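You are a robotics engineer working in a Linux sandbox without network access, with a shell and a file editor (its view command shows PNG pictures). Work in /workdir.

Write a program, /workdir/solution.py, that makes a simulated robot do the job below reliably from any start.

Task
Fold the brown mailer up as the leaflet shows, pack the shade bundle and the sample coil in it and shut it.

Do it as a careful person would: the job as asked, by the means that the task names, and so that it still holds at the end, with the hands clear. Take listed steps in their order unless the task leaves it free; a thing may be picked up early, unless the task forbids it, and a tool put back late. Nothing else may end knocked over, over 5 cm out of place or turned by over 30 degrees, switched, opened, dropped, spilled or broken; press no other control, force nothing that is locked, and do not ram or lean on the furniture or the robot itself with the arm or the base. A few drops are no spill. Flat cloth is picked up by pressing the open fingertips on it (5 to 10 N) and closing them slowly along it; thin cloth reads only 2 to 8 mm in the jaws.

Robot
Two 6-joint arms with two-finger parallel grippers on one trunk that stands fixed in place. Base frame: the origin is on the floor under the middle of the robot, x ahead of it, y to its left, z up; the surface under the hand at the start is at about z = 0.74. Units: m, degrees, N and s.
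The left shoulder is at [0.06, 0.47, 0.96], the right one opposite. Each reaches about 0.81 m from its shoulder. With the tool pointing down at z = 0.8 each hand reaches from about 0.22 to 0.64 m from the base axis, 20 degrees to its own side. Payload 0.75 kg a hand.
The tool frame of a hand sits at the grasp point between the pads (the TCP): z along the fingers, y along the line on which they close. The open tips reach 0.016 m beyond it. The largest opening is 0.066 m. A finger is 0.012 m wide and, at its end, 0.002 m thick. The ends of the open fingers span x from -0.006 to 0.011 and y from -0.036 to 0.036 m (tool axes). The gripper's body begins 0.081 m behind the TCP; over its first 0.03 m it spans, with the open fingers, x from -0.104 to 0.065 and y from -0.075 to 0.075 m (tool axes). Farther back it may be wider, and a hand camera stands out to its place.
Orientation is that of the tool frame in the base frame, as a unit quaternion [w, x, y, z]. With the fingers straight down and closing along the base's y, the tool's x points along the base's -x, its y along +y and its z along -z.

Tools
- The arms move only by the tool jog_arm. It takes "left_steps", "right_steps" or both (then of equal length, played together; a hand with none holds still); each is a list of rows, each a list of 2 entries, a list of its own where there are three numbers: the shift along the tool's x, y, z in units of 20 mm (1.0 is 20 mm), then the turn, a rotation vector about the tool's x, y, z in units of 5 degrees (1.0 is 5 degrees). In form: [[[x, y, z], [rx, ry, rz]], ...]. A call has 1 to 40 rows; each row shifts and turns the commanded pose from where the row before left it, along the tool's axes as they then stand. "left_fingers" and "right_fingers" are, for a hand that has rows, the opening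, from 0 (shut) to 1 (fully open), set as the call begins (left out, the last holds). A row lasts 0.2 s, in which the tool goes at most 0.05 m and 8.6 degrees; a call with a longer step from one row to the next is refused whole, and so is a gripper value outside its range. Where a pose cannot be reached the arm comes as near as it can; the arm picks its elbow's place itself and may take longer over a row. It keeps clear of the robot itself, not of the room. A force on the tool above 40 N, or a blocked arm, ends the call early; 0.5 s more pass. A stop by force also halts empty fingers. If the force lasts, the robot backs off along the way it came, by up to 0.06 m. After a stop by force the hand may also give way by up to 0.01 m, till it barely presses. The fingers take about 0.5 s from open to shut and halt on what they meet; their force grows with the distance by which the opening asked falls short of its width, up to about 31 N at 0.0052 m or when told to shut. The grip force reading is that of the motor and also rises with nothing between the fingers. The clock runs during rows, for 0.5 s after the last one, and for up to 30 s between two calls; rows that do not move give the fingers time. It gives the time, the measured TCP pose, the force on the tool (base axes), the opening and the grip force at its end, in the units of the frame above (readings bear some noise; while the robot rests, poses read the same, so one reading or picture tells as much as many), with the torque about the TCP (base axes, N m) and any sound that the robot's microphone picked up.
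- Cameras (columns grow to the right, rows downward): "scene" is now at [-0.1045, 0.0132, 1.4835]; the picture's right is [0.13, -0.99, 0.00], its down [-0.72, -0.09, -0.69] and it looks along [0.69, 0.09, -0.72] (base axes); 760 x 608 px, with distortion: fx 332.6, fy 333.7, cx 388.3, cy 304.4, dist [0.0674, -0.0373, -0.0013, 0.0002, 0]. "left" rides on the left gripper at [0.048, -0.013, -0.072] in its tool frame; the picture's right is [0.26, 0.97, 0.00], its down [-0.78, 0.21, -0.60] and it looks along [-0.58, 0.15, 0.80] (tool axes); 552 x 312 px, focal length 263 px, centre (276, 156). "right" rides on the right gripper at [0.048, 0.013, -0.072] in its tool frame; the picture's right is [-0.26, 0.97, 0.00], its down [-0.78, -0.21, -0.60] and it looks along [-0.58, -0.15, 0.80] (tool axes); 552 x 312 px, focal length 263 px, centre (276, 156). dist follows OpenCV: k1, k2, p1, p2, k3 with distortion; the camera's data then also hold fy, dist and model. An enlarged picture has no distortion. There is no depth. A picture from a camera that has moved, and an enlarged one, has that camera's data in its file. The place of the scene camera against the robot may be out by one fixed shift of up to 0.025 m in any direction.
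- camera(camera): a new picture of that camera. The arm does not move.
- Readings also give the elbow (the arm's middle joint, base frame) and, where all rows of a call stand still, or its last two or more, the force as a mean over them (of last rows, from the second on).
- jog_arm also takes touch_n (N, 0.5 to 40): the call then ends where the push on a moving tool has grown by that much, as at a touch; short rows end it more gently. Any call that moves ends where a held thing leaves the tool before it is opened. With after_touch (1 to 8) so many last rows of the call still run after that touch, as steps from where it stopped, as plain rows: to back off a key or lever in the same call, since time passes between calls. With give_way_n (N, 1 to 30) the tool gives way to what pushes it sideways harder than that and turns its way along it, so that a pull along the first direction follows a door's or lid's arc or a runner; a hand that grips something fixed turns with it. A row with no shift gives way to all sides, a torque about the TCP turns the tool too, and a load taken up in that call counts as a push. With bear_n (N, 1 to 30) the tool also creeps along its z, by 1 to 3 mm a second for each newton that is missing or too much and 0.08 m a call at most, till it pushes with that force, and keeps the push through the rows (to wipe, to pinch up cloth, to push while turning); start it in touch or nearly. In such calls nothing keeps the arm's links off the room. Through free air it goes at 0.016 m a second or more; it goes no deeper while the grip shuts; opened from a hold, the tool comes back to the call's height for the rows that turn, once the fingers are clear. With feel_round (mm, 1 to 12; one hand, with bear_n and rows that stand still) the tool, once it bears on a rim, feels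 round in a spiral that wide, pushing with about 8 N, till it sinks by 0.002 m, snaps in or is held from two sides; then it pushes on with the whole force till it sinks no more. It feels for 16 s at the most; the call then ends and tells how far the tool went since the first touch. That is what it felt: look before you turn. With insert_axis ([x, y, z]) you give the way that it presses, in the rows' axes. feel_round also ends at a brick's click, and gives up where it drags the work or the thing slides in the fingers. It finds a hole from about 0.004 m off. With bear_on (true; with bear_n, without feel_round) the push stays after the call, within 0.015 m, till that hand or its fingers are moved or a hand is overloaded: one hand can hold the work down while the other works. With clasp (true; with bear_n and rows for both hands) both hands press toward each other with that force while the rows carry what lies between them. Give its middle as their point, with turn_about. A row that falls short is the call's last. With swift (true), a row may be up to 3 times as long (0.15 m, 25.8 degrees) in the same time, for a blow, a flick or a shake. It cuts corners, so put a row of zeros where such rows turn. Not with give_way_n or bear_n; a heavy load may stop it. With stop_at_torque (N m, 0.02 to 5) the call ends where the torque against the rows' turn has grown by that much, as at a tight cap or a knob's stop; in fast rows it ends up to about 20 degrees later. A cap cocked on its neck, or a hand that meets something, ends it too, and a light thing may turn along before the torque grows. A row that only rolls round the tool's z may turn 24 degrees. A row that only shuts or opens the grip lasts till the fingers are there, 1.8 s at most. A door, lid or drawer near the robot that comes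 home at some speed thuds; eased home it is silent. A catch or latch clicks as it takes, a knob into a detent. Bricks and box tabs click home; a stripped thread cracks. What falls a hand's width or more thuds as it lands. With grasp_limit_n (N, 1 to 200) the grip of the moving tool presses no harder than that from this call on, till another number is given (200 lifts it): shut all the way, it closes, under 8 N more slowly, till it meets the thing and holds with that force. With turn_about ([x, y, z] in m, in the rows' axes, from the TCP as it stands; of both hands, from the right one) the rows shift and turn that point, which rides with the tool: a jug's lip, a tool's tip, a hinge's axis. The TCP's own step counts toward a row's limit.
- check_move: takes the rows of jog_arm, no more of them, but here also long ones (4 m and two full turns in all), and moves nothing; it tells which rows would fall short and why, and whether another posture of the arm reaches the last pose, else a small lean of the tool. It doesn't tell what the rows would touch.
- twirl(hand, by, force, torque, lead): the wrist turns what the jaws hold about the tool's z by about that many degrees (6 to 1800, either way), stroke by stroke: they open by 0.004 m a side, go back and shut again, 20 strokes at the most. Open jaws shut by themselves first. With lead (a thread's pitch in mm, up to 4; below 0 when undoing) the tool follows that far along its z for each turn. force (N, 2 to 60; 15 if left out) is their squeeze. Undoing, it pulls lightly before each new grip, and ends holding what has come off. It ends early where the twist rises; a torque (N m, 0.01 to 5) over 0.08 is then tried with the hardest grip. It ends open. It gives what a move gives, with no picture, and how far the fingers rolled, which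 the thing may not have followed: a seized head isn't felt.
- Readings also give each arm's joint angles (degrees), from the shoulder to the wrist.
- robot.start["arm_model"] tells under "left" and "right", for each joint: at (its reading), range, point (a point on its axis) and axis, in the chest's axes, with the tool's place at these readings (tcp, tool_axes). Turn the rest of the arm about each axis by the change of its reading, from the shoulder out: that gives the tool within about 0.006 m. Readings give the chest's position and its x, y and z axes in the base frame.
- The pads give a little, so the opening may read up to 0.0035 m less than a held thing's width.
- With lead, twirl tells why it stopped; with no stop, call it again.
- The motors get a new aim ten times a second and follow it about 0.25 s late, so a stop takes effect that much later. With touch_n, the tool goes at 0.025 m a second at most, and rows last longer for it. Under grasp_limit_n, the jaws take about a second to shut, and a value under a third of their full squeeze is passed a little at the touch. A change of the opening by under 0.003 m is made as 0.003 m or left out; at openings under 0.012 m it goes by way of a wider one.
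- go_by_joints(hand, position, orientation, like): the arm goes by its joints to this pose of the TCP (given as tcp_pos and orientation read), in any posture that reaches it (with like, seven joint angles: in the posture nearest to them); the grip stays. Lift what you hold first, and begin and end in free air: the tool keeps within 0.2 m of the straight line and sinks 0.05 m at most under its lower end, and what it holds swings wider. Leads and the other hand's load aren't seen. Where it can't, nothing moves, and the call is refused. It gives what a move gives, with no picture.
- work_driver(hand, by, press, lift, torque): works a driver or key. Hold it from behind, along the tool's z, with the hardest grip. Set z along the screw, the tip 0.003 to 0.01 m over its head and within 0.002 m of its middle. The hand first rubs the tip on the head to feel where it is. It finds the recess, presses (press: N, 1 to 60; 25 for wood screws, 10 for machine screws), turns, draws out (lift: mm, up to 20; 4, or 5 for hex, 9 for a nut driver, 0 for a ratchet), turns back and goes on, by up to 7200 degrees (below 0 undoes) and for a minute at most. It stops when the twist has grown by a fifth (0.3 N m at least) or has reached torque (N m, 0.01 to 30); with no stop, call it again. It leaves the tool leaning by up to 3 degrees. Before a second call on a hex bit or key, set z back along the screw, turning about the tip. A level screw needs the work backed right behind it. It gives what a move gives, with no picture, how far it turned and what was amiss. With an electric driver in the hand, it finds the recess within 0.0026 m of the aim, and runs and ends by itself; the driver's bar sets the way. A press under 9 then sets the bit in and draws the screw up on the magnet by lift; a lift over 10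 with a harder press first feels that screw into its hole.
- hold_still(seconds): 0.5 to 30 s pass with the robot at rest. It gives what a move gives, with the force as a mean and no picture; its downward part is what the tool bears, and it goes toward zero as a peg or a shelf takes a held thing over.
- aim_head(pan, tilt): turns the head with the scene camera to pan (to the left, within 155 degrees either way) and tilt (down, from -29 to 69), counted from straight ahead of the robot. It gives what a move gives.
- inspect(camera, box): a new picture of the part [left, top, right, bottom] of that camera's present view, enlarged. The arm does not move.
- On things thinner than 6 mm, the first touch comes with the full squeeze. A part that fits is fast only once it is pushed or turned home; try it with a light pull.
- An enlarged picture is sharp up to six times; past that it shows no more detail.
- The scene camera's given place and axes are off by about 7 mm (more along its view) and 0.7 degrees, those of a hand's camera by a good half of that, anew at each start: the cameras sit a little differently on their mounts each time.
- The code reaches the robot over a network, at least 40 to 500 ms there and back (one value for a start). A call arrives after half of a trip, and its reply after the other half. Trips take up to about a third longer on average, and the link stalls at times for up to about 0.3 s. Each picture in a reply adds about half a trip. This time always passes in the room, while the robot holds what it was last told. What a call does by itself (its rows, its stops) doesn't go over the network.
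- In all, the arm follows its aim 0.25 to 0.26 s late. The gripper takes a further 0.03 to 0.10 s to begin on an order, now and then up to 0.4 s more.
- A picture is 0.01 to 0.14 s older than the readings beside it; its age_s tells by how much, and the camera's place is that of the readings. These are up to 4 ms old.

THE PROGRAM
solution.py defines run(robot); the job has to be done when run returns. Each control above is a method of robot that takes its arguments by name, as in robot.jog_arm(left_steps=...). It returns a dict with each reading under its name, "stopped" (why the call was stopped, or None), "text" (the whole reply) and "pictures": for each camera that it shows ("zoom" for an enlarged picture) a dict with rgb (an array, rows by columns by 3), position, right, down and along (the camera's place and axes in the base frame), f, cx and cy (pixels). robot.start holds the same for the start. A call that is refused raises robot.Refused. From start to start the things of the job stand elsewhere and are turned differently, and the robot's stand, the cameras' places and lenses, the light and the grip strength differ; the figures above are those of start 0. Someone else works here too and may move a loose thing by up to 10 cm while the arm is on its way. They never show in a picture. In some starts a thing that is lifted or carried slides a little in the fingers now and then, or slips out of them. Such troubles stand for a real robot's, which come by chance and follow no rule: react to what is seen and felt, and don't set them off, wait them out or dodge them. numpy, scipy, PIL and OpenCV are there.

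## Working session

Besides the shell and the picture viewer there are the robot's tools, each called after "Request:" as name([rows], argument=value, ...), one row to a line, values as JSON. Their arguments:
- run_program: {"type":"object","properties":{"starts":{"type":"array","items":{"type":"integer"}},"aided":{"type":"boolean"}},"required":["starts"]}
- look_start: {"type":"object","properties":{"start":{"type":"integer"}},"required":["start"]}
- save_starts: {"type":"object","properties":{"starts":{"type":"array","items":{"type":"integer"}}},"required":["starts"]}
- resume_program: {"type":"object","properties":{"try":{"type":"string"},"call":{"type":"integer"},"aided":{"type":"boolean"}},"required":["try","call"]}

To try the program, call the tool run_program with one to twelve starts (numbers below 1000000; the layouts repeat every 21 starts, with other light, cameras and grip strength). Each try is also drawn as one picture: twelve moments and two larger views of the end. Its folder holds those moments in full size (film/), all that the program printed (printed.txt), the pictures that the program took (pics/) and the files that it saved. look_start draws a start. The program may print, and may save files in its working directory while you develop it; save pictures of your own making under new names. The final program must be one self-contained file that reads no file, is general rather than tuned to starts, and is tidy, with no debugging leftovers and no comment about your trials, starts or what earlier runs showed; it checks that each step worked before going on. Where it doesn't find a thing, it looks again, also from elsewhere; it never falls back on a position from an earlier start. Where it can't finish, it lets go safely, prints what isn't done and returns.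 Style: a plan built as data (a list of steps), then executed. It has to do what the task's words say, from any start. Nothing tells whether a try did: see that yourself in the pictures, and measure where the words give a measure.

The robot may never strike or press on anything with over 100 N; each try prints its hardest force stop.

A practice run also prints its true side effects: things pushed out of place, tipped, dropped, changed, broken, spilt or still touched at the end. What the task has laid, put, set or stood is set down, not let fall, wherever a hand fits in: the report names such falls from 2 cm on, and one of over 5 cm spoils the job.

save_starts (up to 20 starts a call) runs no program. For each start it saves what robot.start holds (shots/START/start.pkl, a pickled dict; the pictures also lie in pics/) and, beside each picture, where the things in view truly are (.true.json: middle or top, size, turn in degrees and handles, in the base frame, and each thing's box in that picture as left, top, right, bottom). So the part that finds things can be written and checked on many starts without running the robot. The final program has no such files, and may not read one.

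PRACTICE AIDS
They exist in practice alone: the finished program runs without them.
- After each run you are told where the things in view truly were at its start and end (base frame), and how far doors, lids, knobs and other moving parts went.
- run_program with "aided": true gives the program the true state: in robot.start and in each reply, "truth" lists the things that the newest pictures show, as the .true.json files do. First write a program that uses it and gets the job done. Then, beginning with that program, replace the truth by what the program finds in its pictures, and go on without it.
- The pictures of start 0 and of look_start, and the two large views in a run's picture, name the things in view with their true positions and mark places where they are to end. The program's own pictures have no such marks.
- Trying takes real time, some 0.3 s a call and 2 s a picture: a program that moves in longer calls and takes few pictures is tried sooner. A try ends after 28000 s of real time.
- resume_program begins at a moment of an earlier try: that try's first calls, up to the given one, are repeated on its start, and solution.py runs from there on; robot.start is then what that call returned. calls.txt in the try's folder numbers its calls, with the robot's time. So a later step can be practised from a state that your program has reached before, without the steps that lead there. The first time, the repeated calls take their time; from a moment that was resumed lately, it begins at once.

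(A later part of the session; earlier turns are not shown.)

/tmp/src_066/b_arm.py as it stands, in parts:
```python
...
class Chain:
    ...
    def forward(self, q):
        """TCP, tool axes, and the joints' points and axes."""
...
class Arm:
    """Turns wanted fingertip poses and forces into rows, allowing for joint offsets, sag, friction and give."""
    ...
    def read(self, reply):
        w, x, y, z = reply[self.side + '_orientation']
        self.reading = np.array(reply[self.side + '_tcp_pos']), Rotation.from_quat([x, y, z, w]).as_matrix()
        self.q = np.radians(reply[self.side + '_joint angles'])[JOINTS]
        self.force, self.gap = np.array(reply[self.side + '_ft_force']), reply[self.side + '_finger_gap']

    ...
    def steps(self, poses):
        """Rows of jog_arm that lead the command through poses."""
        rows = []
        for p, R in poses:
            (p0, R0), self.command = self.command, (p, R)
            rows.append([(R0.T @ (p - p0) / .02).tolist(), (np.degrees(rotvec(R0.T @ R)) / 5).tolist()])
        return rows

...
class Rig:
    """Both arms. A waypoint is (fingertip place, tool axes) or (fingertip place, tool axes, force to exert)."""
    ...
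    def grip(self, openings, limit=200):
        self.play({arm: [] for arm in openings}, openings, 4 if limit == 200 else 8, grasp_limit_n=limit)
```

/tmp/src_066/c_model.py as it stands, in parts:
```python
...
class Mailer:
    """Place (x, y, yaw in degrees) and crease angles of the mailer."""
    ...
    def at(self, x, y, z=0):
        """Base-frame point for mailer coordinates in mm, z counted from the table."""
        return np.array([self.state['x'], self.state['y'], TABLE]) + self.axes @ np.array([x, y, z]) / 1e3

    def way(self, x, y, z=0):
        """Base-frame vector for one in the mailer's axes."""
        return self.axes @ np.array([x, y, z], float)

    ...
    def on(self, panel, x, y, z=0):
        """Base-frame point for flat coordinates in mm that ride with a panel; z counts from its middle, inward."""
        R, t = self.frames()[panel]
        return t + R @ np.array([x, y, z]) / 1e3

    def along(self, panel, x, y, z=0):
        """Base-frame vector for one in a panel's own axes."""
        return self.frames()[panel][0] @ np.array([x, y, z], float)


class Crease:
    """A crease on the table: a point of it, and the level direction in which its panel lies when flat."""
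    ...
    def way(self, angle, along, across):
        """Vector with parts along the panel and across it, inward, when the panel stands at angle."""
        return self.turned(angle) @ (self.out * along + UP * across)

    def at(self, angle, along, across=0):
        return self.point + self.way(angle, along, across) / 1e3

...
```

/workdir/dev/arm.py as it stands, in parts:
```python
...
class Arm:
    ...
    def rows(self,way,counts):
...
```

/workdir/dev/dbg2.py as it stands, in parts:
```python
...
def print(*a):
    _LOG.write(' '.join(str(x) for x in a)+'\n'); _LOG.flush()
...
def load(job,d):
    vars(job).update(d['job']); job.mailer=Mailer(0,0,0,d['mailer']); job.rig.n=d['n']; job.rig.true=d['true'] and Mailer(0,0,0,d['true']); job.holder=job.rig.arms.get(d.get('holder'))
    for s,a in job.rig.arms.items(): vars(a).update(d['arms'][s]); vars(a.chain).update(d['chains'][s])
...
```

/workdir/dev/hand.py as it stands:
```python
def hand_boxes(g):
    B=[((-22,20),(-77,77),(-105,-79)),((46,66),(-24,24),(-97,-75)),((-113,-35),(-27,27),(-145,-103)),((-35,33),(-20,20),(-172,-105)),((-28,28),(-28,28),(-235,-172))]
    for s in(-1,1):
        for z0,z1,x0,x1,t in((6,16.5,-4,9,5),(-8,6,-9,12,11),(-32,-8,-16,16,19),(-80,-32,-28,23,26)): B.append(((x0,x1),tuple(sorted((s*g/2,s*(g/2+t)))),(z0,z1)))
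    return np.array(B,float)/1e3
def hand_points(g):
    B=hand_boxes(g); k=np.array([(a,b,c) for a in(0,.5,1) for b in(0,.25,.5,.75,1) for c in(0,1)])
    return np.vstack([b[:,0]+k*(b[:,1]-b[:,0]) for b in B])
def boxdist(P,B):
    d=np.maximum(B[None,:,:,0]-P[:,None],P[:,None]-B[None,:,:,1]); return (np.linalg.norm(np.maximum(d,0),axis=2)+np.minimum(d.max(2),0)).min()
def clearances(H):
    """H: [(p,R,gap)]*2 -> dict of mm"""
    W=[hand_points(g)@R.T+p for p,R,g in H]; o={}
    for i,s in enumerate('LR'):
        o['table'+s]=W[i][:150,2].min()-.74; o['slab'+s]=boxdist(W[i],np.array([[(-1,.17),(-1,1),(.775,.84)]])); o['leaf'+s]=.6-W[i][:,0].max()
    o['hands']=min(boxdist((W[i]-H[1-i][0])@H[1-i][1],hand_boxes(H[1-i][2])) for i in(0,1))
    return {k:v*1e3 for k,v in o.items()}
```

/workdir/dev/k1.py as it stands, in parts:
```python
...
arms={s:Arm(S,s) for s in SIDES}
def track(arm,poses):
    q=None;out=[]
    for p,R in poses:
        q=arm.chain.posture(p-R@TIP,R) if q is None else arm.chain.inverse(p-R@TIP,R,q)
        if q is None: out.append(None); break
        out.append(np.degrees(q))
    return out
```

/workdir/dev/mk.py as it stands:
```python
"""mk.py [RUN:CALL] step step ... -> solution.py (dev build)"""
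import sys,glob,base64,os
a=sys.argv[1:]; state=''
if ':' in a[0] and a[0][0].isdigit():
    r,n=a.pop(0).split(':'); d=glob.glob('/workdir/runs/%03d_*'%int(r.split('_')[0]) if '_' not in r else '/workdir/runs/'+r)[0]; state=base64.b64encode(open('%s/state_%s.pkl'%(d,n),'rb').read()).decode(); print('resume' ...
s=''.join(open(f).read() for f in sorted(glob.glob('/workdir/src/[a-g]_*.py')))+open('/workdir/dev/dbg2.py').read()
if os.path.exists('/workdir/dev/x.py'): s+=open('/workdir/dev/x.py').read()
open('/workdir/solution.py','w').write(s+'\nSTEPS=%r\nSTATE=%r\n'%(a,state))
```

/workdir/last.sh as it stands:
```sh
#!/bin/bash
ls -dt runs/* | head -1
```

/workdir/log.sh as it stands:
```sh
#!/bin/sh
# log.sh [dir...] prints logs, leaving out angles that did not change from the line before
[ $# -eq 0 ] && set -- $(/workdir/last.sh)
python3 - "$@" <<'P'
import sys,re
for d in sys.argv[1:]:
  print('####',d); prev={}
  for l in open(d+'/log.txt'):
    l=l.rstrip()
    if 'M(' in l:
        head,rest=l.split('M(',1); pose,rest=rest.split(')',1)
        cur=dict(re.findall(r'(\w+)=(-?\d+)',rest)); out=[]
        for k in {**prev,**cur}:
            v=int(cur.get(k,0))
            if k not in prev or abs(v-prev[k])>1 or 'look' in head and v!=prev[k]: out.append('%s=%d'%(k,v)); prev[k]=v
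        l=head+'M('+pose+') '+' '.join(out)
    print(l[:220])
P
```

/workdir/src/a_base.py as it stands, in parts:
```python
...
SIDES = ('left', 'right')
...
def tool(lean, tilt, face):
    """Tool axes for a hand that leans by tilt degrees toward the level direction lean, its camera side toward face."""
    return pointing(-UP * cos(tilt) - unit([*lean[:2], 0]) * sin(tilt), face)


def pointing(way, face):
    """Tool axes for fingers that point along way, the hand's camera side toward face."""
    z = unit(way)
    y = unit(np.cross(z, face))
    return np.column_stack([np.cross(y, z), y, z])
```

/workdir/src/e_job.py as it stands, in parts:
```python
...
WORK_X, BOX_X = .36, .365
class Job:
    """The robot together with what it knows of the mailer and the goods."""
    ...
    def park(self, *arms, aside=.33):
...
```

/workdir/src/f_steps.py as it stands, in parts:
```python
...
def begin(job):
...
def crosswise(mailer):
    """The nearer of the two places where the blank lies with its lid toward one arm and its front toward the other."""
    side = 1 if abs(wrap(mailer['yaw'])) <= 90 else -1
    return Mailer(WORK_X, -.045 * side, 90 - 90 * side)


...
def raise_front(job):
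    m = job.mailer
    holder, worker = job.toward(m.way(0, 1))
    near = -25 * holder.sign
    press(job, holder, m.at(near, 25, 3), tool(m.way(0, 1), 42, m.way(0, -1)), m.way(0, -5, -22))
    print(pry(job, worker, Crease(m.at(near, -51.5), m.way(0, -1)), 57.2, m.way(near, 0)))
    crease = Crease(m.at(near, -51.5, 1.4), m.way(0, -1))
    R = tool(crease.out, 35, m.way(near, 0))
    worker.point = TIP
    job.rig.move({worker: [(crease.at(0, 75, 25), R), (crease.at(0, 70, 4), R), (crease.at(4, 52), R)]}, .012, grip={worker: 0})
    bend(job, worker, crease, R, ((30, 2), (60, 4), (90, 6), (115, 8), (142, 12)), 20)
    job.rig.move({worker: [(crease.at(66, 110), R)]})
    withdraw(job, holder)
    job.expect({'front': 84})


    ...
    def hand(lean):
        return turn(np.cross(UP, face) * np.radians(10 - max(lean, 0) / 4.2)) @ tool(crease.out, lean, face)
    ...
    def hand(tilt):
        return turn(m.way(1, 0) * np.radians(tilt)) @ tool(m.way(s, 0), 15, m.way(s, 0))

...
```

```bash
cd /workdir; ./log.sh | cut -c1-150;  python3 dev/mk.py 071_start8:181 'roll_side(job,job.right)!'
```

```text
#### runs/072_start0
== raise_front
[80] r [ 25 26 103] e[0 1 0] F[3 4 2] M(354,45,-176.3) 
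[81] r [24 25 14] e[-1 0 1] F[3 3 4] M(354,45,-176.3) 
[82] r [24 24 9] e[-1 -1 0] F[3 4 3] M(354,45,-176.3) 
[83] r [24 24 7] e[-1 -2 4] F[4 5 6] M(354,46,-176.3) 
[84] r [24 25 7] e[-2 -2 4] F[-4 -2 15] M(355,47,-176.6) 
[85] l [ 27 -121 41] e[ 0 -2 1] F[ 3 -4 1] M(355,47,-176.6) 
[86] l [ 27 -117 11] e[0 0 1] F[ 1 -2 2] M(355,47,-176.6) 
[87] l [ 27 -116 0] e[ 0 -1 0] F[ 4 -4 1] M(355,47,-176.6) 
[88] l [ 27 -116 -1] e[ 1 -1 -1] F[-1 0 6] M(355,47,-176.6) 
[89] l [ 28 -107 -1] e[ 2 0 -1] F[ 3 -11 5] M(354,47,-176.6) 
[90] l [ 28 -106 -1] e[ 2 0 -1] F[ 2 -16 6] M(354,47,-176.6) 
[91] l [ 28 -106 3] e[ 3 0 -2] F[ 1 -11 -5] M(354,47,-176.6) F=4
[92] l [ 28 -107 8] e[ 2 0 -2] F[ 5 -16 1] M(354,46,-176.6) F=8
[93] l [ 28 -106 12] e[ 3 -1 -3] F[ 5 -18 0] M(354,46,-176.6) F=12
[94] l [ 29 -105 17] e[ 3 -1 -3] F[ 4 -17 1] M(355,46,-176.6) F=18
[95] l [ 30 -103 22] e[ 3 -1 -2] F[ 6 -18 2] M(355,46,-176.6) F=23
[96] l [ 30 -101 27] e[ 3 -1 -2] F[ 5 -19 3] M(355,46,-176.9) F=28
[97] l [ 30 -98 31] e[ 3 -1 -2] F[ 6 -20 5] M(355,46,-176.9) F=34
[98] l [ 30 -96 35] e[ 3 -2 -2] F[ 7 -19 5] M(355,46,-176.9) F=39
[99] l [ 29 -96 36] e[ 2 -2 -1] F[ 1 -1 1] M(355,46,-176.9) F=15
[100] l [ 27 -113 54] e[0 0 1] F[-4 4 -2] M(355,46,-176.9) 
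True
[101] l [ 28 -126 27] e[1 0 1] F[-1 1 2] M(355,46,-176.9) 
[102] l [ 29 -122 6] e[ 2 -2 1] F[ 2 -3 3] M(355,46,-176.9) 
[103] l [ 29 -105 4] e[ 2 -3 -1] F[ 4 -6 4] M(355,46,-176.9) 
[104] l [ 29 -100 19] e[ 2 -7 -3] F[ 4 -9 -2] M(355,46,-176.9) F=29
[105] l [ 29 -76 43] e[2 0 2] F[ 3 -8 1] M(355,46,-177.2) F=62
[106] l [ 29 -53 49] e[2 1 0] F[ 2 -8 1] M(355,46,-177.2) F=88
[107] l [ 33 -30 46] e[6 3 1] F[ 3 -8 3] M(355,46,-177.2) F=114
[108] l [ 33 -13 34] e[6 1 1] F[ 4 -11 8] M(355,46,-177.2) F=138 Lfe=-5 Rfe=-5
[110] l [ 28 -26 43] e[2 1 1] F[-2 3 -4] M(355,45,-177.2) F=122 Lfe=-1 Rfe=-1
[111] l [ 27 -46 49] e[0 0 1] F[-4 4 -2] M(355,45,-177.2) F=97
[112] l [ 27 -71 43] e[0 1 0] F[-3 4 -3] M(355,46,-177.2) F=84
[113] l [ 28 -94 102] e[1 1 0] F[-3 3 -2] M(355,46,-177.2) 
[114] r [25 23 7] e[-1 -3 4] F[ 1 0 -2] M(355,46,-176.9) 
[115] r [27 47 25] e[1 0 0] F[-3 -3 -4] M(355,46,-176.9) 
[116] r [ 27 58 126] e[ 1 -1 -1] F[ 1 -1 -3] M(355,46,-177.0) 
   saved 116
resume runs/071_start8 181
```

Request:
resume_program(try="runs/071_start8", call=181, aided=true)

```text
start 8: the program ran to its end; ended at 519 s after 26 calls; force stops 0; side effects: mailer front is still touched; picture: runs/073_start8/film.png
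truly, at the start (base frame, m): brown mailer middle [0.364, -0.09, 0.741], turned -120.0 degrees; shade bundle middle [0.342, -0.406, 0.748], turned 142.0 degrees; brown mailer inside top [0.368, -0.092, 0.743], turned -120.0 degrees; sample coil middle [0.317, 0.314, 0.749], turned -49.0 degrees; brown mailer left front ear middle [0.351, 0.047, 0.741], turned to -0.0 degrees (shut 90.0, open 0.0); brown mailer front wall middle [0.294, -0.05, 0.741], turned to 0.0 degrees (shut 90.0, open 0.0); brown mailer right back ear middle [0.377, -0.227, 0.741], turned to 0.0 degrees (shut 90.0, open 0.0); brown mailer right inner wall middle [0.271, -0.253, 0.741], turned to -0.0 degrees (shut 90.0, open 0.0); brown mailer right wall top middle [0.287, -0.225, 0.741], turned to -0.0 degrees (shut 90.0, open 0.0); brown mailer right lid wing middle [0.452, -0.26, 0.741], turned to 0.0 degrees (shut 90.0, open 0.0); brown mailer right outer wall middle [0.303, -0.196, 0.741], turned to -0.0 degrees (shut 90.0, open 0.0); brown mailer left outer wall middle [0.426, 0.017, 0.741], turned to -0.0 degrees (shut 90.0, open 0.0); brown mailer left wall top middle [0.442, 0.045, 0.741], turned to -0.0 degrees (shut 90.0, open 0.0); brown mailer left inner wall middle [0.458, 0.073, 0.741], turned to -0.0 degrees (shut 90.0, open 0.0); brown mailer right front ear middle [0.239, -0.148, 0.741], turned to -0.0 degrees (shut 90.0, open 0.0); brown mailer back wall middle [0.435, -0.13, 0.741], turned to -0.0 degrees (shut 90.0, open 0.0)
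truly, at the end (base frame, m): brown mailer middle [0.352, 0.011, 0.741], turned -89.0 degrees; shade bundle middle [0.529, -0.405, 0.748], turned 143.0 degrees; brown mailer inside top [0.356, 0.011, 0.743], turned -89.0 degrees; sample coil middle [0.502, 0.311, 0.749], turned -51.0 degrees; brown mailer left front ear middle [0.319, 0.107, 0.77], turned to 70.0 degrees (shut 90.0, open 0.0); brown mailer front wall middle [0.3, 0.009, 0.771], turned to 89.1 degrees (shut 90.0, open 0.0); brown mailer left back ear middle [0.379, 0.102, 0.77], turned to 87.1 degrees (shut 90.0, open 0.0); brown mailer left outer wall middle [0.349, 0.133, 0.742], turned to 0.8 degrees (shut 90.0, open 0.0); brown mailer right wall top middle [0.354, -0.08, 0.801], turned to 79.6 degrees (shut 90.0, open 0.0); brown mailer right lid wing middle [0.437, -0.091, 0.841], turned to 1.3 degrees (shut 90.0, open 0.0); brown mailer back wall middle [0.404, 0.012, 0.771], turned to 88.4 degrees (shut 90.0, open 0.0); brown mailer left wall top middle [0.348, 0.166, 0.742], turned to -0.0 degrees (shut 90.0, open 0.0); brown mailer right inner wall middle [0.353, -0.076, 0.773], turned to 99.5 degrees (shut 90.0, open 0.0); brown mailer right outer wall middle [0.354, -0.083, 0.771], turned to 89.6 degrees (shut 90.0, open 0.0); brown mailer right front ear middle [0.324, -0.08, 0.77], turned to 89.4 degrees (shut 90.0, open 0.0); brown mailer right back ear middle [0.383, -0.079, 0.77], turned to 89.4 degrees (shut 90.0, open 0.0)
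truly, parts that move: brown mailer left front ear turns from 90 (shut) to 0 (open) degrees: -0 at the start, -12.1 to 154.2 on the way, 70 at the end; brown mailer front wall turns from 90 (shut) to 0 (open) degrees: 0 at the start, 0 to 140.6 on the way, 89.1 at the end; brown mailer right back ear turns from 90 (shut) to 0 (open) degrees: 0 at the start, -56.8 to 158.7 on the way, 89.4 at the end; brown mailer right inner wall turns from 90 (shut) to 0 (open) degrees: -0 at the start, -0 to 111.1 on the way, 99.5 at the end; brown mailer right wall top turns from 90 (shut) to 0 (open) degrees: -0 at the start, -0 to 96 on the way, 79.6 at the end; brown mailer right lid wing turns from 90 (shut) to 0 (open) degrees: 0 at the start, -1.8 to 1.3 on the way, 1.3 at the end; brown mailer right outer wall turns from 90 (shut) to 0 (open) degrees: -0 at the start, -0.2 to 90.4 on the way, 89.6 at the end; brown mailer left outer wall turns from 90 (shut) to 0 (open) degrees: -0 at the start, -0 to 0.9 on the way, 0.8 at the end
```

```bash
cd /workdir; ./log.sh | cut -c1-150
```

```text
#### runs/073_start8
== roll_side(job,job.right)
[182] r [237 -12 71] e[-1 -1 1] F[-2 2 2] M(351,10,-88.5) F=90 B=89 Lid=-36 T=1 Lfe=70 Lbe=87 Rfe=72 Rbe=89 Rw=1
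[183] l [-44 -48 70] e[-4 -3 -4] F[ 0 -1 -5] r [236 -7 8] e[-1 -1 1] F[ 0 -2 4] M(349,9,-89.1 t19) F=71 B=84
[184] r [213 -8 6] e[ 3 2 -1] F[ 4 -2 3] M(352,10,-89.1 t19) 
[185] l [-44 -51 35] e[-6 1 -3] F[-3 1 4] r [210 -6 14] e[ 4 4 -3] F[ 4 -1 -3] M(357,12,-88.8) F=90 Ro=6 Rt=6 Ri=6
[186] l [-44 -51 35] e[-6 3 -3] F[-1 4 11] M(357,12,-88.8) 
[187] r [150 -7 89] e[ 0 -1 0] F[ 2 -2 -2] M(355,11,-88.5) F=87 Rfe=80 Ro=34 Rt=32 Ri=17
[188] r [119 -8 102] e[-3 -1 3] F[ 4 -4 2] M(355,11,-88.5) Rfe=85 Ro=57 Rt=28 Ri=14
[189] r [ 96 -10 103] e[-1 -3 2] F[ 4 -4 2] M(355,11,-88.2) Rfe=88 Ro=74 Rt=24 Ri=12
[190] r [69 -9 98] e[-2 -2 1] F[ 4 -4 3] M(355,11,-88.2) Ro=89
[191] r [54 -9 86] e[-1 -2 1] F[ 4 -3 2] M(355,11,-88.5) Rfe=90 Rt=42 Ri=18
[192] r [48 -9 74] e[-2 -2 1] F[ 4 -4 2] M(355,11,-88.5) Rt=58
[193] r [50 -8 58] e[ 0 -1 0] F[ 4 -3 2] M(355,11,-88.5) Rt=80
[194] r [53 -7 47] e[ 0 -1 2] F[ 4 -4 4] M(355,11,-88.5) Rbe=98 Ri=34
[195] r [62 -7 36] e[2 0 2] F[ 5 -4 5] M(355,11,-88.5) Rbe=89 Rt=92 Ri=43
[196] r [96 -5 22] e[0 1 3] F[ 5 -3 4] M(355,11,-88.5) Ri=56
[197] r [96 -4 13] e[0 3 3] F[0 1 4] M(355,11,-88.5) Rt=96 Ri=62
  [198] stopped in row 3 (right hand): the held thing left the tool; the commanded pose is now the measured one
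[198] r [96 -3 14] e[0 2 4] F[0 0 0] M(354,11,-88.5) B=86 Rt=75 Ri=94
[201] r [97 -2 14] e[-1 2 4] F[-3 3 0] M(353,12,-88.5) F=89 Rt=77 Ri=92
[202] r [96 -2 14] e[-1 1 2] F[-2 2 0] M(352,11,-88.8) Rt=69 Ri=111
gap 0.0084
[203] r [96 -2 14] e[-1 1 2] F[-3 2 0] M(352,11,-88.8) 
  [204] heard: click
[204] r [96 -2 13] e[-1 1 4] F[ 2 -2 -1] M(352,11,-88.8) B=88 Rt=80 Ri=100
[205] r [95 -2 13] e[-1 1 4] F[ 0 0 -2] M(352,11,-88.8) 
[206] r [95 -1 13] e[-2 2 4] F[ 0 0 -2] M(352,11,-88.8) 
[207] r [ 93 -11 139] e[-1 1 0] F[ 0 0 -3] M(352,11,-88.8) 
   saved 207
```

```bash
cd /workdir; cat dev/fake.py; cat dev/k1.py
```

```text
"""runs solution.py (dev build) on a kinematic stand-in; prints clearances per step. args: start [state changes as python dict]"""
import sys,os,pickle
os.makedirs('/tmp/fake',exist_ok=True); os.chdir('/tmp/fake'); LOGFILE=sys.stdout
exec(compile(open('/workdir/solution.py').read(),'solution.py','exec')); exec(open('/workdir/dev/hand.py').read())
S=pickle.load(open('/workdir/shots/%s/start.pkl'%sys.argv[1],'rb'))
class Fake:
    fake=1; start=S
    class Refused(Exception): pass
    def __getattr__(self,n): return lambda **k:{'text':'click','stopped':None,'pictures':{'scene':S['pictures']['scene']}}
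TR={}; MIN={}; CARDCHK=len(sys.argv)>2
GRID={n:np.vstack([RIMS[n][1],np.array([(x,y,0) for x in np.arange(-220,220,8.) for y in np.arange(-110,265,8.) if cv2.pointPolygonTest(np.array(PANELS[n][3],np.float32),(x,y),False)>0]).reshape(-1,3)/1e3]) for n in PANELS}
_row=Arm.row
def row(self,q,push):
    r=_row(self,q,push); TR.setdefault(self.side,[]).append(q)
    return r
Arm.row=row
def play(self,rows,grip,pause=0,**k):
    for a,own in rows.items():
        for r in a.steps(own):
            if np.linalg.norm(r[0])>2.5 or np.linalg.norm(r[1])>1.72: print('LONG ROW',a.side,r)
    for a,g in grip.items(): a.opening=g; a.gap=g*.066
    self.n+=1
    for i in range(max(1,*[len(r) for r in rows.values()])):
        Q={s:(TR[s][min(i,len(TR[s])-1)] if TR.get(s) else a.planned) for s,a in self.arms.items()}
        c=clearances([(*a.chain.forward(Q[s])[:2],a.opening*66) for s,a in self.arms.items()])
        for s,a in self.arms.items():
            c['J5'+s[0]]=np.degrees(Q[s][4]); m=np.degrees(np.minimum(Q[s]-a.chain.limits[:,0],a.chain.limits[:,1]-Q[s])); c['lim%d'%(m.argmin()+1)+s[0]]=m.min()
        m=self.job.mailer
        if m and CARDCHK:
            for name,(R,t) in m.frames().items():
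                P=GRID[name]@R.T+t
                for s,a in self.arms.items():
                    p,Rt=a.chain.forward(Q[s])[:2]; c['~'+SHORT.get(name,name)+'_'+s[0]]=1e3*boxdist((P-p)@Rt,hand_boxes(a.opening*66))
        for k,v in c.items():
            if v<MIN.get(k,(1e9,))[0]: MIN[k]=(v,self.n)
    for a in self.arms.values(): a.q=a.planned-a.bias; a.reading=a.chain.forward(a.q)[:2]
    TR.clear()
Rig.play=play
def save(job,i):
    print('   ',' '.join('%s=%.0f@%d'%(k,*v) for k,v in sorted(MIN.items()) if v[0]<(40 if k=='hands' else 10 if k[0]=='~' else 25))); MIN.clear()
import glob,json
TT=json.load(open(glob.glob('/workdir/shots/%s/**/*scene.true.json'%sys.argv[1],recursive=True)[0]))['things']; PL={t['name'].split()[1]:(*t['centre'][:2],t['yaw']) for t in TT if t['name'] in('shade bundle','sample coil')}
def find_blank(self): self.mailer=true_mailer({'truth':TT},None)
def find(self,name): self.park(aside=.48); self.last=name; return PL[name]
_sd=set_down
def set_down(job,arm,spot,R): _sd(job,arm,spot,R); PL[job.last]=(*spot[:2],PL[job.last][2]); print('    put',(spot*1e3).round())
AidedJob.look=lambda *a:None; AidedJob.find_blank=find_blank; AidedJob.find=find; AidedJob.find_near=lambda s,a,n:PL[n]; Job.shoot=lambda s,a:None; snap=lambda *a,**k:None
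fit_hands=lambda shots,m,d:(m,{s:(np.zeros(6),)*3 for s in SIDES},[0])
def assume(job,**k): job.mailer=job.mailer.changed({n.replace('_',' '):v for n,v in k.items()})
run(Fake())
import pickle,glob
exec(''.join(open(f).read() for f in sorted(glob.glob('/workdir/src/[a-c]_*.py'))))
np.set_printoptions(precision=0,suppress=True,linewidth=200)
S=pickle.load(open('/workdir/shots/2/start.pkl','rb'))
arms={s:Arm(S,s) for s in SIDES}
def track(arm,poses):
    q=None;out=[]
    for p,R in poses:
        q=arm.chain.posture(p-R@TIP,R) if q is None else arm.chain.inverse(p-R@TIP,R,q)
        if q is None: out.append(None); break
        out.append(np.degrees(q))
    return out
```

```bash
cd /workdir; cat > dev/fuzz.py <<'E'
"""fuzz.py N [substring]: runs each step N times on a kinematic stand-in from perturbed states; prints failures and margins"""
import sys,os,pickle,glob,traceback,io
exec(compile(''.join(open(f).read() for f in sorted(glob.glob('/workdir/src/[a-g]_*.py'))),'sol','exec')); exec(open('/workdir/dev/hand.py').read())
say=print; print=lambda *a:None
S=pickle.load(open('/workdir/shots/2/start.pkl','rb'))
class Fake:
    start=S
    class Refused(Exception): pass
    def __getattr__(self,n): return lambda **k:{'text':'click','stopped':None,'pictures':{'scene':S['pictures']['scene']}}
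TR={}; MIN={}; _row=Arm.row
def row(self,q,push):
    MIN['-step'+self.side[0]]=min(MIN.get('-step'+self.side[0],0),-np.degrees(np.abs(q-self.planned).max())) if not getattr(self,'sw',0) else MIN.get('-step'+self.side[0],0)
    TR.setdefault(self.side,[]).append(q); return _row(self,q,push)
Arm.row=row; _sw=Arm.swing
def sw(self,p,R):
    self.sw=1
    try: return _sw(self,p,R)
    finally: self.sw=0
Arm.swing=sw
def play(self,rows,grip,pause=0,**k):
    for a,own in rows.items(): a.steps(own)
    for a,g in grip.items(): a.opening=g; a.gap=g*.066 if g else getattr(self,'width',.002)
    for i in range(0,max(1,*[len(r) for r in rows.values()]),2):
        Q={s:(TR[s][min(i,len(TR[s])-1)] if TR.get(s) else a.planned) for s,a in self.arms.items()}
        c=clearances([(*a.chain.forward(Q[s])[:2],a.opening*66) for s,a in self.arms.items()])
        for s,a in self.arms.items():
            c['J5'+s[0]]=np.degrees(Q[s][4]); m=np.degrees(np.minimum(Q[s]-a.chain.limits[:,0],a.chain.limits[:,1]-Q[s])); c['lim%d'%(m.argmin()+1)+s[0]]=m.min()
        for k,v in c.items(): MIN[k]=min(v,MIN.get(k,1e9))
    for a in self.arms.values(): a.q=a.planned-a.bias; a.reading=a.chain.forward(a.q)[:2]
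    self.heard+='click'; TR.clear()
Rig.play=play; Job.look=lambda *a,**k:None
rng=np.random.default_rng(0); U=lambda a:rng.uniform(-a,a)
def cross(**k):
    m=crosswise(Mailer(0,0,rng.choice([0,180]))); return Mailer(m['x']+U(.018),m['y']+U(.018),m['yaw']+U(7),{n:v+U(5) for n,v in k.items()})
def box(*d):
    a={'front':88,'back':86+U(3),'lid':-36+U(6)}
    for e in d: a.update(e)
    return Mailer(BOX_X-.005+U(.015),U(.015),-90+U(4),a)
ears={f'{s} {w} ear':88 for s in SIDES for w in('front','back')}; walls={f'{s} {p}':90 for s in SIDES for p in('outer','top','inner')}
C=[('raise_front',lambda:cross(),()),('lift_back',lambda:cross(front=84),()),('raise_back',lambda:cross(front=70,back=42),()),('face_robot',lambda:cross(front=70,back=88,lid=-37),())]
for s in SIDES:
    C+=[('fold_ear',lambda:box(),(s,'front')),('fold_ear',lambda s=s:box({s+' back ear':-36+U(6)}),(s,'back')),('right_back',lambda:box(ears),(s,)),('roll_side',lambda:box(ears),(s,)),
        ('roll_side',lambda s=s:box(ears,{s+' outer':50,s+' top':50,s+' inner':64}),(s,)),('roll_side',lambda s=s:box(ears,{s+' outer':25,s+' top':15,s+' inner':8}),(s,)),('seat_side',lambda:box(ears,walls),(s,)),('fold_tuck',lambda:box(ears,walls),(s,)),
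        ('fold_wing',lambda s=s:box(ears,walls,{'tuck':62,s+' wing':-3+U(5)}),(s,)),('crease_wing',lambda s=s:box(ears,walls,{'tuck':62,s+' wing':65}),(s,)),('shut_lid',lambda:box(ears,walls,{'tuck':62}),(s,))]
for name,make,args in C:
    if len(sys.argv)>2 and sys.argv[2] not in name: continue
    MIN.clear(); bad=[]
    for i in range(int(sys.argv[1])):
        job=Job(Fake()); job.rig.job=job
        for a in job.rig.arms.values(): a.bias=np.radians(rng.normal(size=6)*[1,1,1.5,2,2,3]); a.planned=a.q+a.bias
        job.park(); m=job.mailer=make(); job.done|={'rolled left','rolled right'}
        try: globals()[name](job,*[job.rig.arms.get(a,a) for a in args]); job.park()
        except Trouble as t: bad.append('%s L%d (%.0f,%.0f,%.0f,lid %.0f)'%(str(t)[4:24],[f.lineno for f in traceback.extract_tb(t.__traceback__) if f.name==name][0],m['x']*1e3,m['y']*1e3,m['yaw'],m['lid']))
    say(name,*args,'|',' '.join('%s=%.0f'%(k,v) for k,v in sorted(MIN.items()) if v<(30 if k=='hands' else -11 if k[0]=='-' else 14)),'| BAD %d'%len(bad)*bool(bad),*bad[:3])
E
time python3 dev/fuzz.py 12
```

```text
raise_front | -stepl=-20 -stepr=-22 hands=0 | BAD 4 right arm cannot fol L728 (343,-37,-5,lid 0) right arm cannot fol L728 (344,-48,-4,lid 0) right arm cannot fol L728 (358,-29,-6,lid 0)
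lift_back | -stepl=-16 -stepr=-21 
raise_back | hands=24 
face_robot |  
fold_ear left front |  
fold_ear left back |  
right_back left | tableL=14 
roll_side left |  
roll_side left | -stepl=-12 
roll_side left | -stepl=-11 
seat_side left |  
fold_tuck left | leafL=4 
fold_wing left | -stepl=-22 hands=22 leafL=-39 lim2l=4 | BAD 3 left arm cannot foll L1040 (350,-1,-93,lid -42) left arm cannot foll L1040 (351,-5,-86,lid -32) left arm cannot foll L1040 (368,1,-89,lid -41)
crease_wing left | leafL=-40 lim2l=14 
shut_lid left | -stepl=-12 hands=30 leafL=12 lim2l=11 | BAD 2 left arm cannot reac L1088 (374,-12,-90,lid -38) left arm cannot reac L1088 (373,-13,-88,lid -40)
fold_ear right front | slabR=9 
fold_ear right back |  
right_back right | tableR=14 
roll_side right |  
roll_side right | -stepr=-13 
roll_side right | -stepr=-11 
seat_side right |  
fold_tuck right | leafR=-3 lim2r=14 
fold_wing right | -stepr=-19 hands=27 leafR=-46 lim2r=4 | BAD 5 right arm cannot fol L1040 (348,3,-94,lid -39) right arm cannot fol L1040 (363,10,-92,lid -40) right arm cannot fol L1040 (355,9,-87,lid -40)
crease_wing right | leafR=-35 
shut_lid right | -stepr=-13 hands=30 leafR=10 lim2r=12 | BAD 2 right arm cannot rea L1088 (368,12,-91,lid -41) right arm cannot rea L1088 (370,2,-89,lid -38)
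real	1m28.734s
user	1m28.775s
sys	0m0.064s
```

```bash
cd /workdir; cat dev/hand.py; ls shots/0 shots/0/pics | head -20; python3 - <<'P'
import cv2,glob,numpy as np
ims=[cv2.resize(cv2.imread(glob.glob('/workdir/shots/%d/pics/*scene.png'%k)[0])[130:430,200:620],None,fx=.9,fy=.9,interpolation=cv2.INTER_AREA) for k in range(20)]
cv2.imwrite('/tmp/all.png',np.vstack([np.hstack(ims[i:i+4]) for i in range(0,20,4)]))
P
```

```text
def hand_boxes(g):
    B=[((-22,20),(-77,77),(-105,-79)),((46,66),(-24,24),(-97,-75)),((-113,-35),(-27,27),(-145,-103)),((-35,33),(-20,20),(-172,-105)),((-28,28),(-28,28),(-235,-172))]
    for s in(-1,1):
        for z0,z1,x0,x1,t in((6,16.5,-4,9,5),(-8,6,-9,12,11),(-32,-8,-16,16,19),(-80,-32,-28,23,26)): B.append(((x0,x1),tuple(sorted((s*g/2,s*(g/2+t)))),(z0,z1)))
    return np.array(B,float)/1e3
def hand_points(g):
    B=hand_boxes(g); k=np.array([(a,b,c) for a in(0,.5,1) for b in(0,.25,.5,.75,1) for c in(0,1)])
    return np.vstack([b[:,0]+k*(b[:,1]-b[:,0]) for b in B])
def boxdist(P,B):
    d=np.maximum(B[None,:,:,0]-P[:,None],P[:,None]-B[None,:,:,1]); return (np.linalg.norm(np.maximum(d,0),axis=2)+np.minimum(d.max(2),0)).min()
def clearances(H):
    """H: [(p,R,gap)]*2 -> dict of mm"""
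    W=[hand_points(g)@R.T+p for p,R,g in H]; o={}
    for i,s in enumerate('LR'):
        o['table'+s]=W[i][:150,2].min()-.74; o['slab'+s]=boxdist(W[i],np.array([[(-1,.17),(-1,1),(.775,.84)]])); o['leaf'+s]=.6-W[i][:,0].max()
    o['hands']=min(boxdist((W[i]-H[1-i][0])@H[1-i][1],hand_boxes(H[1-i][2])) for i in(0,1))
    return {k:v*1e3 for k,v in o.items()}
shots/0:
pics
start.pkl

shots/0/pics:
000_left.json
000_left.png
000_left.true.json
000_right.json
000_right.png
000_right.true.json
000_scene.json
000_scene.png
000_scene.true.json
```

View /tmp/all.png

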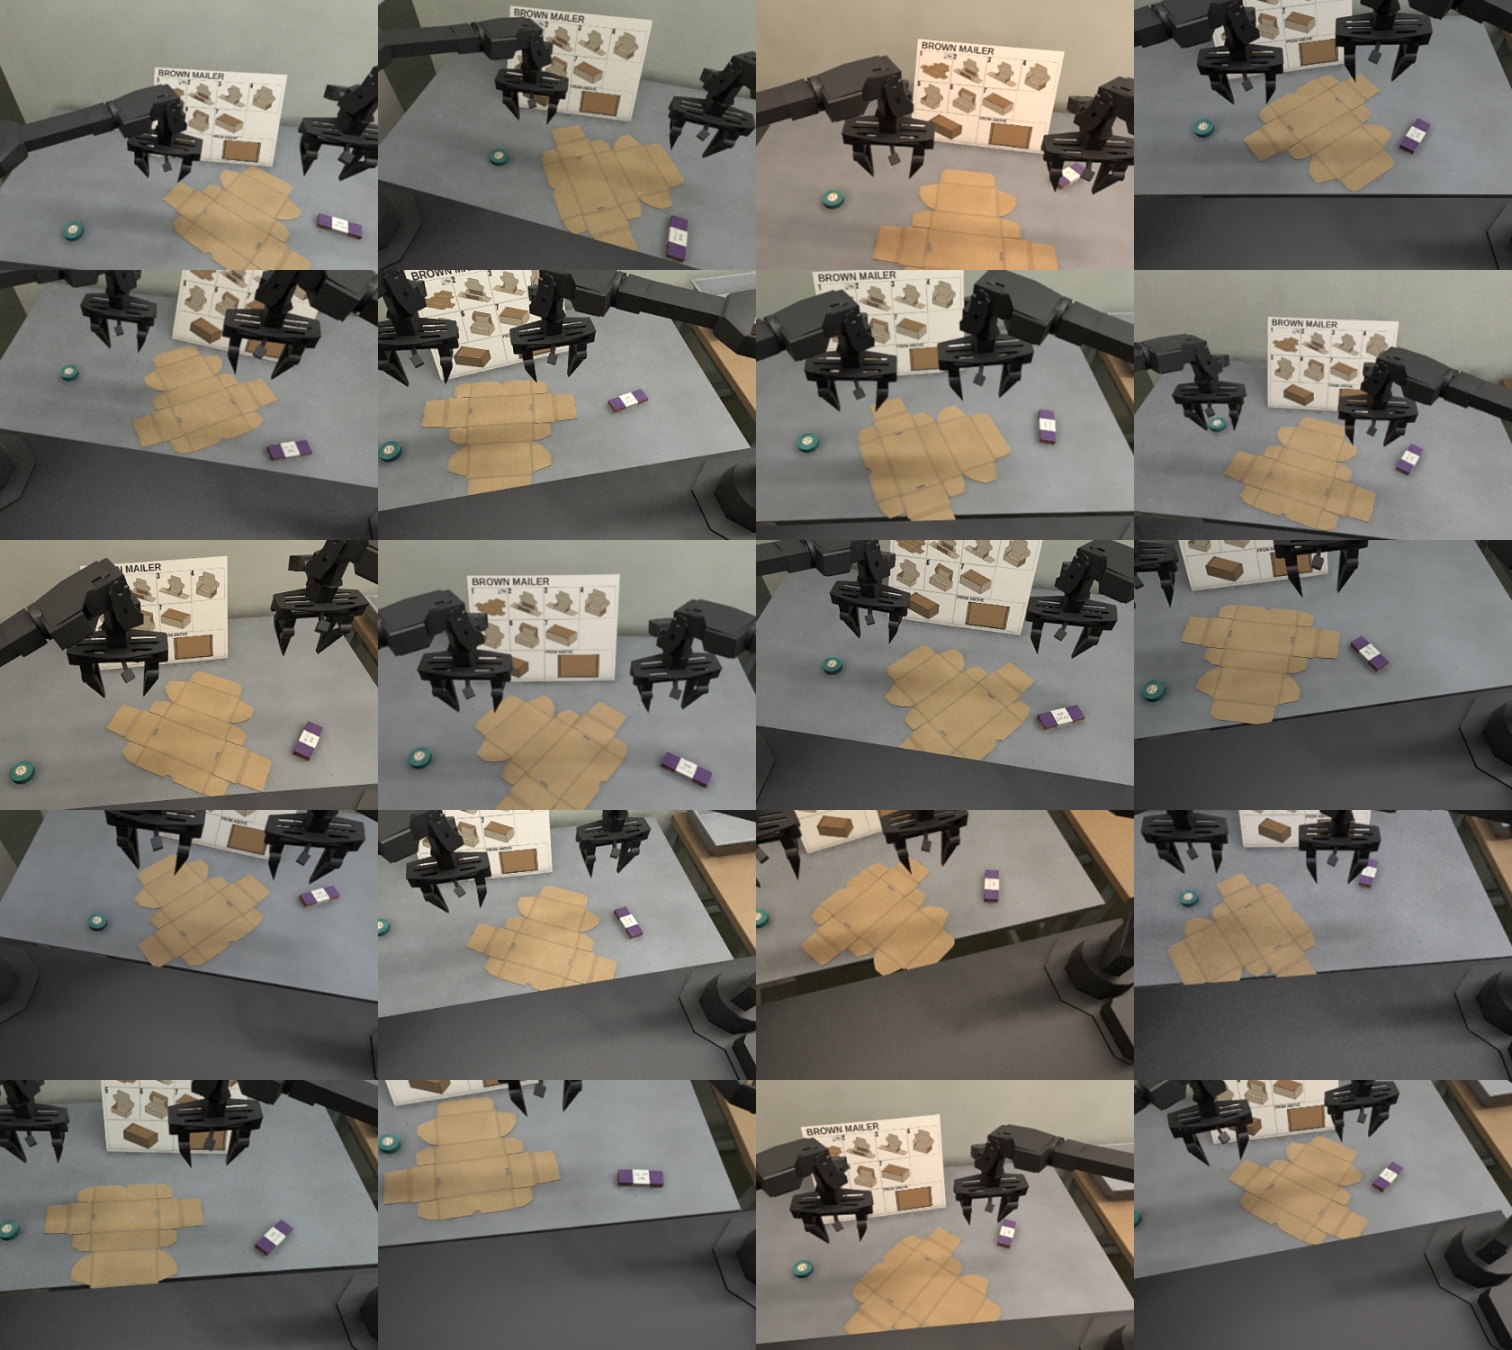

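```bash
cd /workdir; sed -i "s/o\['leaf'+s\]=.6-W\[i\]\[:,0\].max()/o['leaf'+s]=(.6+.4*(W[i][:,2]-.74)-W[i][:,0]).min()/" dev/hand.py; cat src/[a-g]_*.py | sed -n '728p;1040p;1088p'; cat > /tmp/k.py <<'E'
exec(open('/workdir/dev/k1.py').read())
arm=arms['right']
for pos in ((.343,-.037,-5),(.36,-.045,0),(.375,-.06,6)):
  m=Mailer(*pos); near=-25
  crease=Crease(m.at(near,-51.5,1.4),m.way(0,-1))
  for lean,tilt,face in(((0,-1),35,(-1,0)),((-.5,-1),35,(-1,0)),((.5,-1),35,(-1,0)),((0,-1),22,(-1,0))):
    R=tool(m.way(*lean),tilt,m.way(*face))
    print(pos,lean,tilt,*track(arm,[(crease.at(*a),R) for a in((0,75,25),(0,70,4),(30,47),(90,47),(142,47),(66,110))])[::1])
E
python3 /tmp/k.py | sed 's/\. / /g; s/  */ /g'
```

```text
    job.rig.move({worker: [(crease.at(0, 75, 25), R), (crease.at(0, 70, 4), R), (crease.at(4, 52), R)]}, .012, grip={worker: 0})
    job.rig.move({arm: [hold(t) for t in np.linspace(start, 122, 9)]}, pause=10)
    job.rig.swing({arm: (p - R[:, 2] * .085, R)}, {arm: 1})
(0.343, -0.037, -5) (0, -1) 35 [ 38 23 131 89 25 -40.] [ 38 27 130 96 25 -48.] [ 42 26 126 86 23 -33.] [ 47 25 119 71 22 -13.] [ 50 31 112 70 21 -8.] [ 42 12 125 58 28 -3.]
(0.343, -0.037, -5) (-0.5, -1) 35 [ 48 20 137 152 13 -94.] [ 48 25 136 159 17 -100.] [ 52 23 131 156 10 -94.] [ 55 22 124 118 2 -52.] None
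(0.343, -0.037, -5) (0.5, -1) 35 [ 33 28 120 59 41 -15.] [ 34 32 119 62 39 -18.] [ 37 31 114 58 40 -10.] [ 42 31 107 53 42 1.] [ 45 37 100 53 41 5.] [ 37 19 114 48 48 4.]
(0.343, -0.037, -5) (0, -1) 22 [ 43 22 124 41 22 11.] [ 44 26 123 47 20 5.] [ 47 25 118 36 23 20.] [ 50 26 110 27 28 34.] [ 53 32 102 24 29 38.] [ 46 14 117 25 34 33.]
(0.36, -0.045, 0) (0, -1) 35 [ 32 25 125 75 30 -35.] [ 33 30 124 80 29 -41.] [ 37 28 121 74 29 -29.] [ 42 27 115 64 28 -14.] [ 46 33 109 64 26 -10.] [ 36 15 121 55 35 -7.]
(0.36, -0.045, 0) (-0.5, -1) 35 [ 40 22 134 121 15 -74.] [ 41 26 133 132 17 -84.] [ 45 24 129 121 12 -69.] [ 50 23 122 86 8 -29.] [ 53 29 115 81 6 -22.] [ 44 10 128 54 13 -1.]
(0.36, -0.045, 0) (0.5, -1) 35 [ 29 31 113 51 47 -15.] [ 30 35 112 54 45 -17.] [ 34 34 108 52 47 -10.] [ 38 33 102 49 48 -1.] [42 39 96 49 47 3.] [ 33 23 108 45 54 0.]
(0.36, -0.045, 0) (0, -1) 22 [ 38 24 120 39 28 4.] [ 39 28 119 43 25 0.] [ 42 27 115 36 28 11.] [ 46 27 107 29 32 24.] [ 50 33 100 27 32 28.] [ 42 16 113 27 39 23.]
(0.375, -0.06, 6) (0, -1) 35 [ 26 28 119 63 37 -33.] [ 27 32 118 67 36 -37.] [ 31 30 116 64 35 -29.] [ 37 29 111 58 35 -17.] [ 41 34 106 60 33 -14.] [ 31 18 115 51 42 -13.]
(0.375, -0.06, 6) (-0.5, -1) 35 [ 32 24 129 96 20 -60.] [ 33 28 129 105 21 -70.] [ 38 25 126 96 18 -56.] [ 43 24 121 77 15 -31.] [ 48 29 115 78 13 -29.] [ 37 12 125 57 22 -15.]
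(0.375, -0.06, 6) (0.5, -1) 35 [ 25 35 105 44 55 -16.] [ 26 38 104 46 53 -18.] [ 30 37 102 45 54 -12.] [35 36 97 44 55 -4.] [39 41 91 45 53 -1.] [ 29 27 101 41 62 -4.]
(0.375, -0.06, 6) (0, -1) 22 [ 33 27 115 37 34 -4.] [ 33 30 114 40 31 -6.] [ 37 29 111 35 34 2.] [ 42 29 105 30 37 13.] [46 34 99 29 36 18.] [ 37 18 109 28 44 12.]
```

```bash
cd /workdir; python3 - <<'P'
s=open('dev/fuzz.py').read()
s=s.replace("        for k,v in c.items(): MIN[k]=min(v,MIN.get(k,1e9))","""        for k,v in c.items():
            if v<MIN.get(k,1e9): MIN[k]=v; AT[k]=where()""")
s=s.replace("TR={}; MIN={};","""def where():
    f=sys._getframe(); o=[]
    while f:
        if f.f_code.co_filename=='sol' and f.f_lineno>BASE: o.append('%s+%d'%(f.f_code.co_name,f.f_lineno-f.f_code.co_firstlineno))
        f=f.f_back
    return o[0] if o else 'park'
BASE=begin.__code__.co_firstlineno; AT={}; TR={}; MIN={};""")
s=s.replace("""    MIN['-step'+self.side[0]]=min(MIN.get('-step'+self.side[0],0),-np.degrees(np.abs(q-self.planned).max())) if not getattr(self,'sw',0) else MIN.get('-step'+self.side[0],0)
""","""    k,v='-step'+self.side[0],-np.degrees(np.abs(q-self.planned).max())
    if not getattr(self,'sw',0) and v<MIN.get(k,0): MIN[k]=v; AT[k]=where()
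""")
s=s.replace("'%s=%.0f'%(k,v) for k,v in sorted(MIN","'%s=%.0f@%s'%(k,v,AT[k]) for k,v in sorted(MIN").replace("-11 if k[0]=='-'","-14 if k[0]=='-'")
s=s.replace("'%s L%d (","'%s +%d (").replace("if f.name==name][0],","if f.name==name][0]-globals()[name].__code__.co_firstlineno,")
s=s.replace("sys.argv[2] not in name","not any(k in name for k in sys.argv[2:])")
open('dev/fuzz.py','w').write(s)
s=open('src/f_steps.py').read()
s=s.replace("R = tool(crease.out, 35, m.way(near, 0))","R = tool(m.way(.35 * holder.sign, -1), 36, m.way(near, 0))")
s=s.replace("(crease.at(0, 70, 4), R), (crease.at(4, 52), R)","(crease.at(0, 70, 4.5), R), (crease.at(5, 52), R)")
open('src/f_steps.py','w').write(s)
P
python3 dev/fuzz.py 20 raise_ lift_back; cat > /tmp/k.py <<'E'
exec(open('/workdir/dev/k1.py').read())
arm=arms['right']; s=1
for pos in ((.350,0,-92,-40),(.37,.01,-90,-32)):
  for a,b in((-1,-.5),(-1,-.2),(-1,-.8)):
    def hold(angle):
        m=Mailer(*pos[:3],{'back':88,'lid':pos[3],'right wing':angle}); w='right wing'
        return m.on(w,112*s,162),pointing(m.along(w,a*s,b),m.along(w,0,-1))
    print(pos,b,*track(arm,[hold(t) for t in np.arange(0,123,10)])[::2])
E
python3 /tmp/k.py | sed 's/\. / /g; s/  */ /g'
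```

```text
raise_front | hands=0@pry+8 
lift_back | -stepr=-22@lift_back+15 
raise_back | hands=24@bend+8 
(0.35, 0, -92, -40) -0.5 [ 20 45 91 79 74 -89.] [ 25 33 104 80 53 -79.] [ 33 24 109 69 31 -53.] [ 43 21 105 17 24 12.] [ 51 26 93 -17 42 58.] [ 57 37 73 -24 68 74.] [ 59 57 38 -28 100 78.]
(0.35, 0, -92, -40) -0.2 [ 20 46 100 97 75 -104.] [ 25 33 115 108 53 -104.] [ 36 22 121 121 27 -103.] [ 47 19 116 99 -4 -67.] [ 57 24 103 132 -33 -90.] [ 62 36 82 137 -63 -91.] [ 63 55 49 139 -93 -95.]
(0.35, 0, -92, -40) -0.8 [ 22 47 81 65 77 -77.] [ 26 35 93 61 59 -61.] [ 32 28 98 47 45 -33.] [40 26 94 20 42 9.] [48 30 83 -2 55 44.] [ 52 41 64 -12 77 64.] [ 55 63 24 -17 108 74.]
(0.37, 0.01, -90, -32) -0.5 [ 21 46 85 77 72 -91.] [ 26 33 101 80 50 -84.] [ 35 25 108 74 27 -64.] [ 45 22 105 8 16 17.] [ 53 27 93 -29 38 66.] [ 59 38 73 -33 65 79.] [ 60 59 38 -34 96 81.]
(0.37, 0.01, -90, -32) -0.2 [ 21 48 94 95 74 -107.] [ 26 35 111 109 53 -111.] [ 36 25 118 131 29 -118.] None
(0.37, 0.01, -90, -32) -0.8 [ 23 47 76 63 74 -79.] [ 27 35 90 60 55 -65.] [ 34 28 96 46 39 -37.] [42 26 94 15 36 10.] [ 50 31 84 -10 49 48.] [ 54 41 65 -19 72 67.] [ 57 64 24 -24 104 75.]
```

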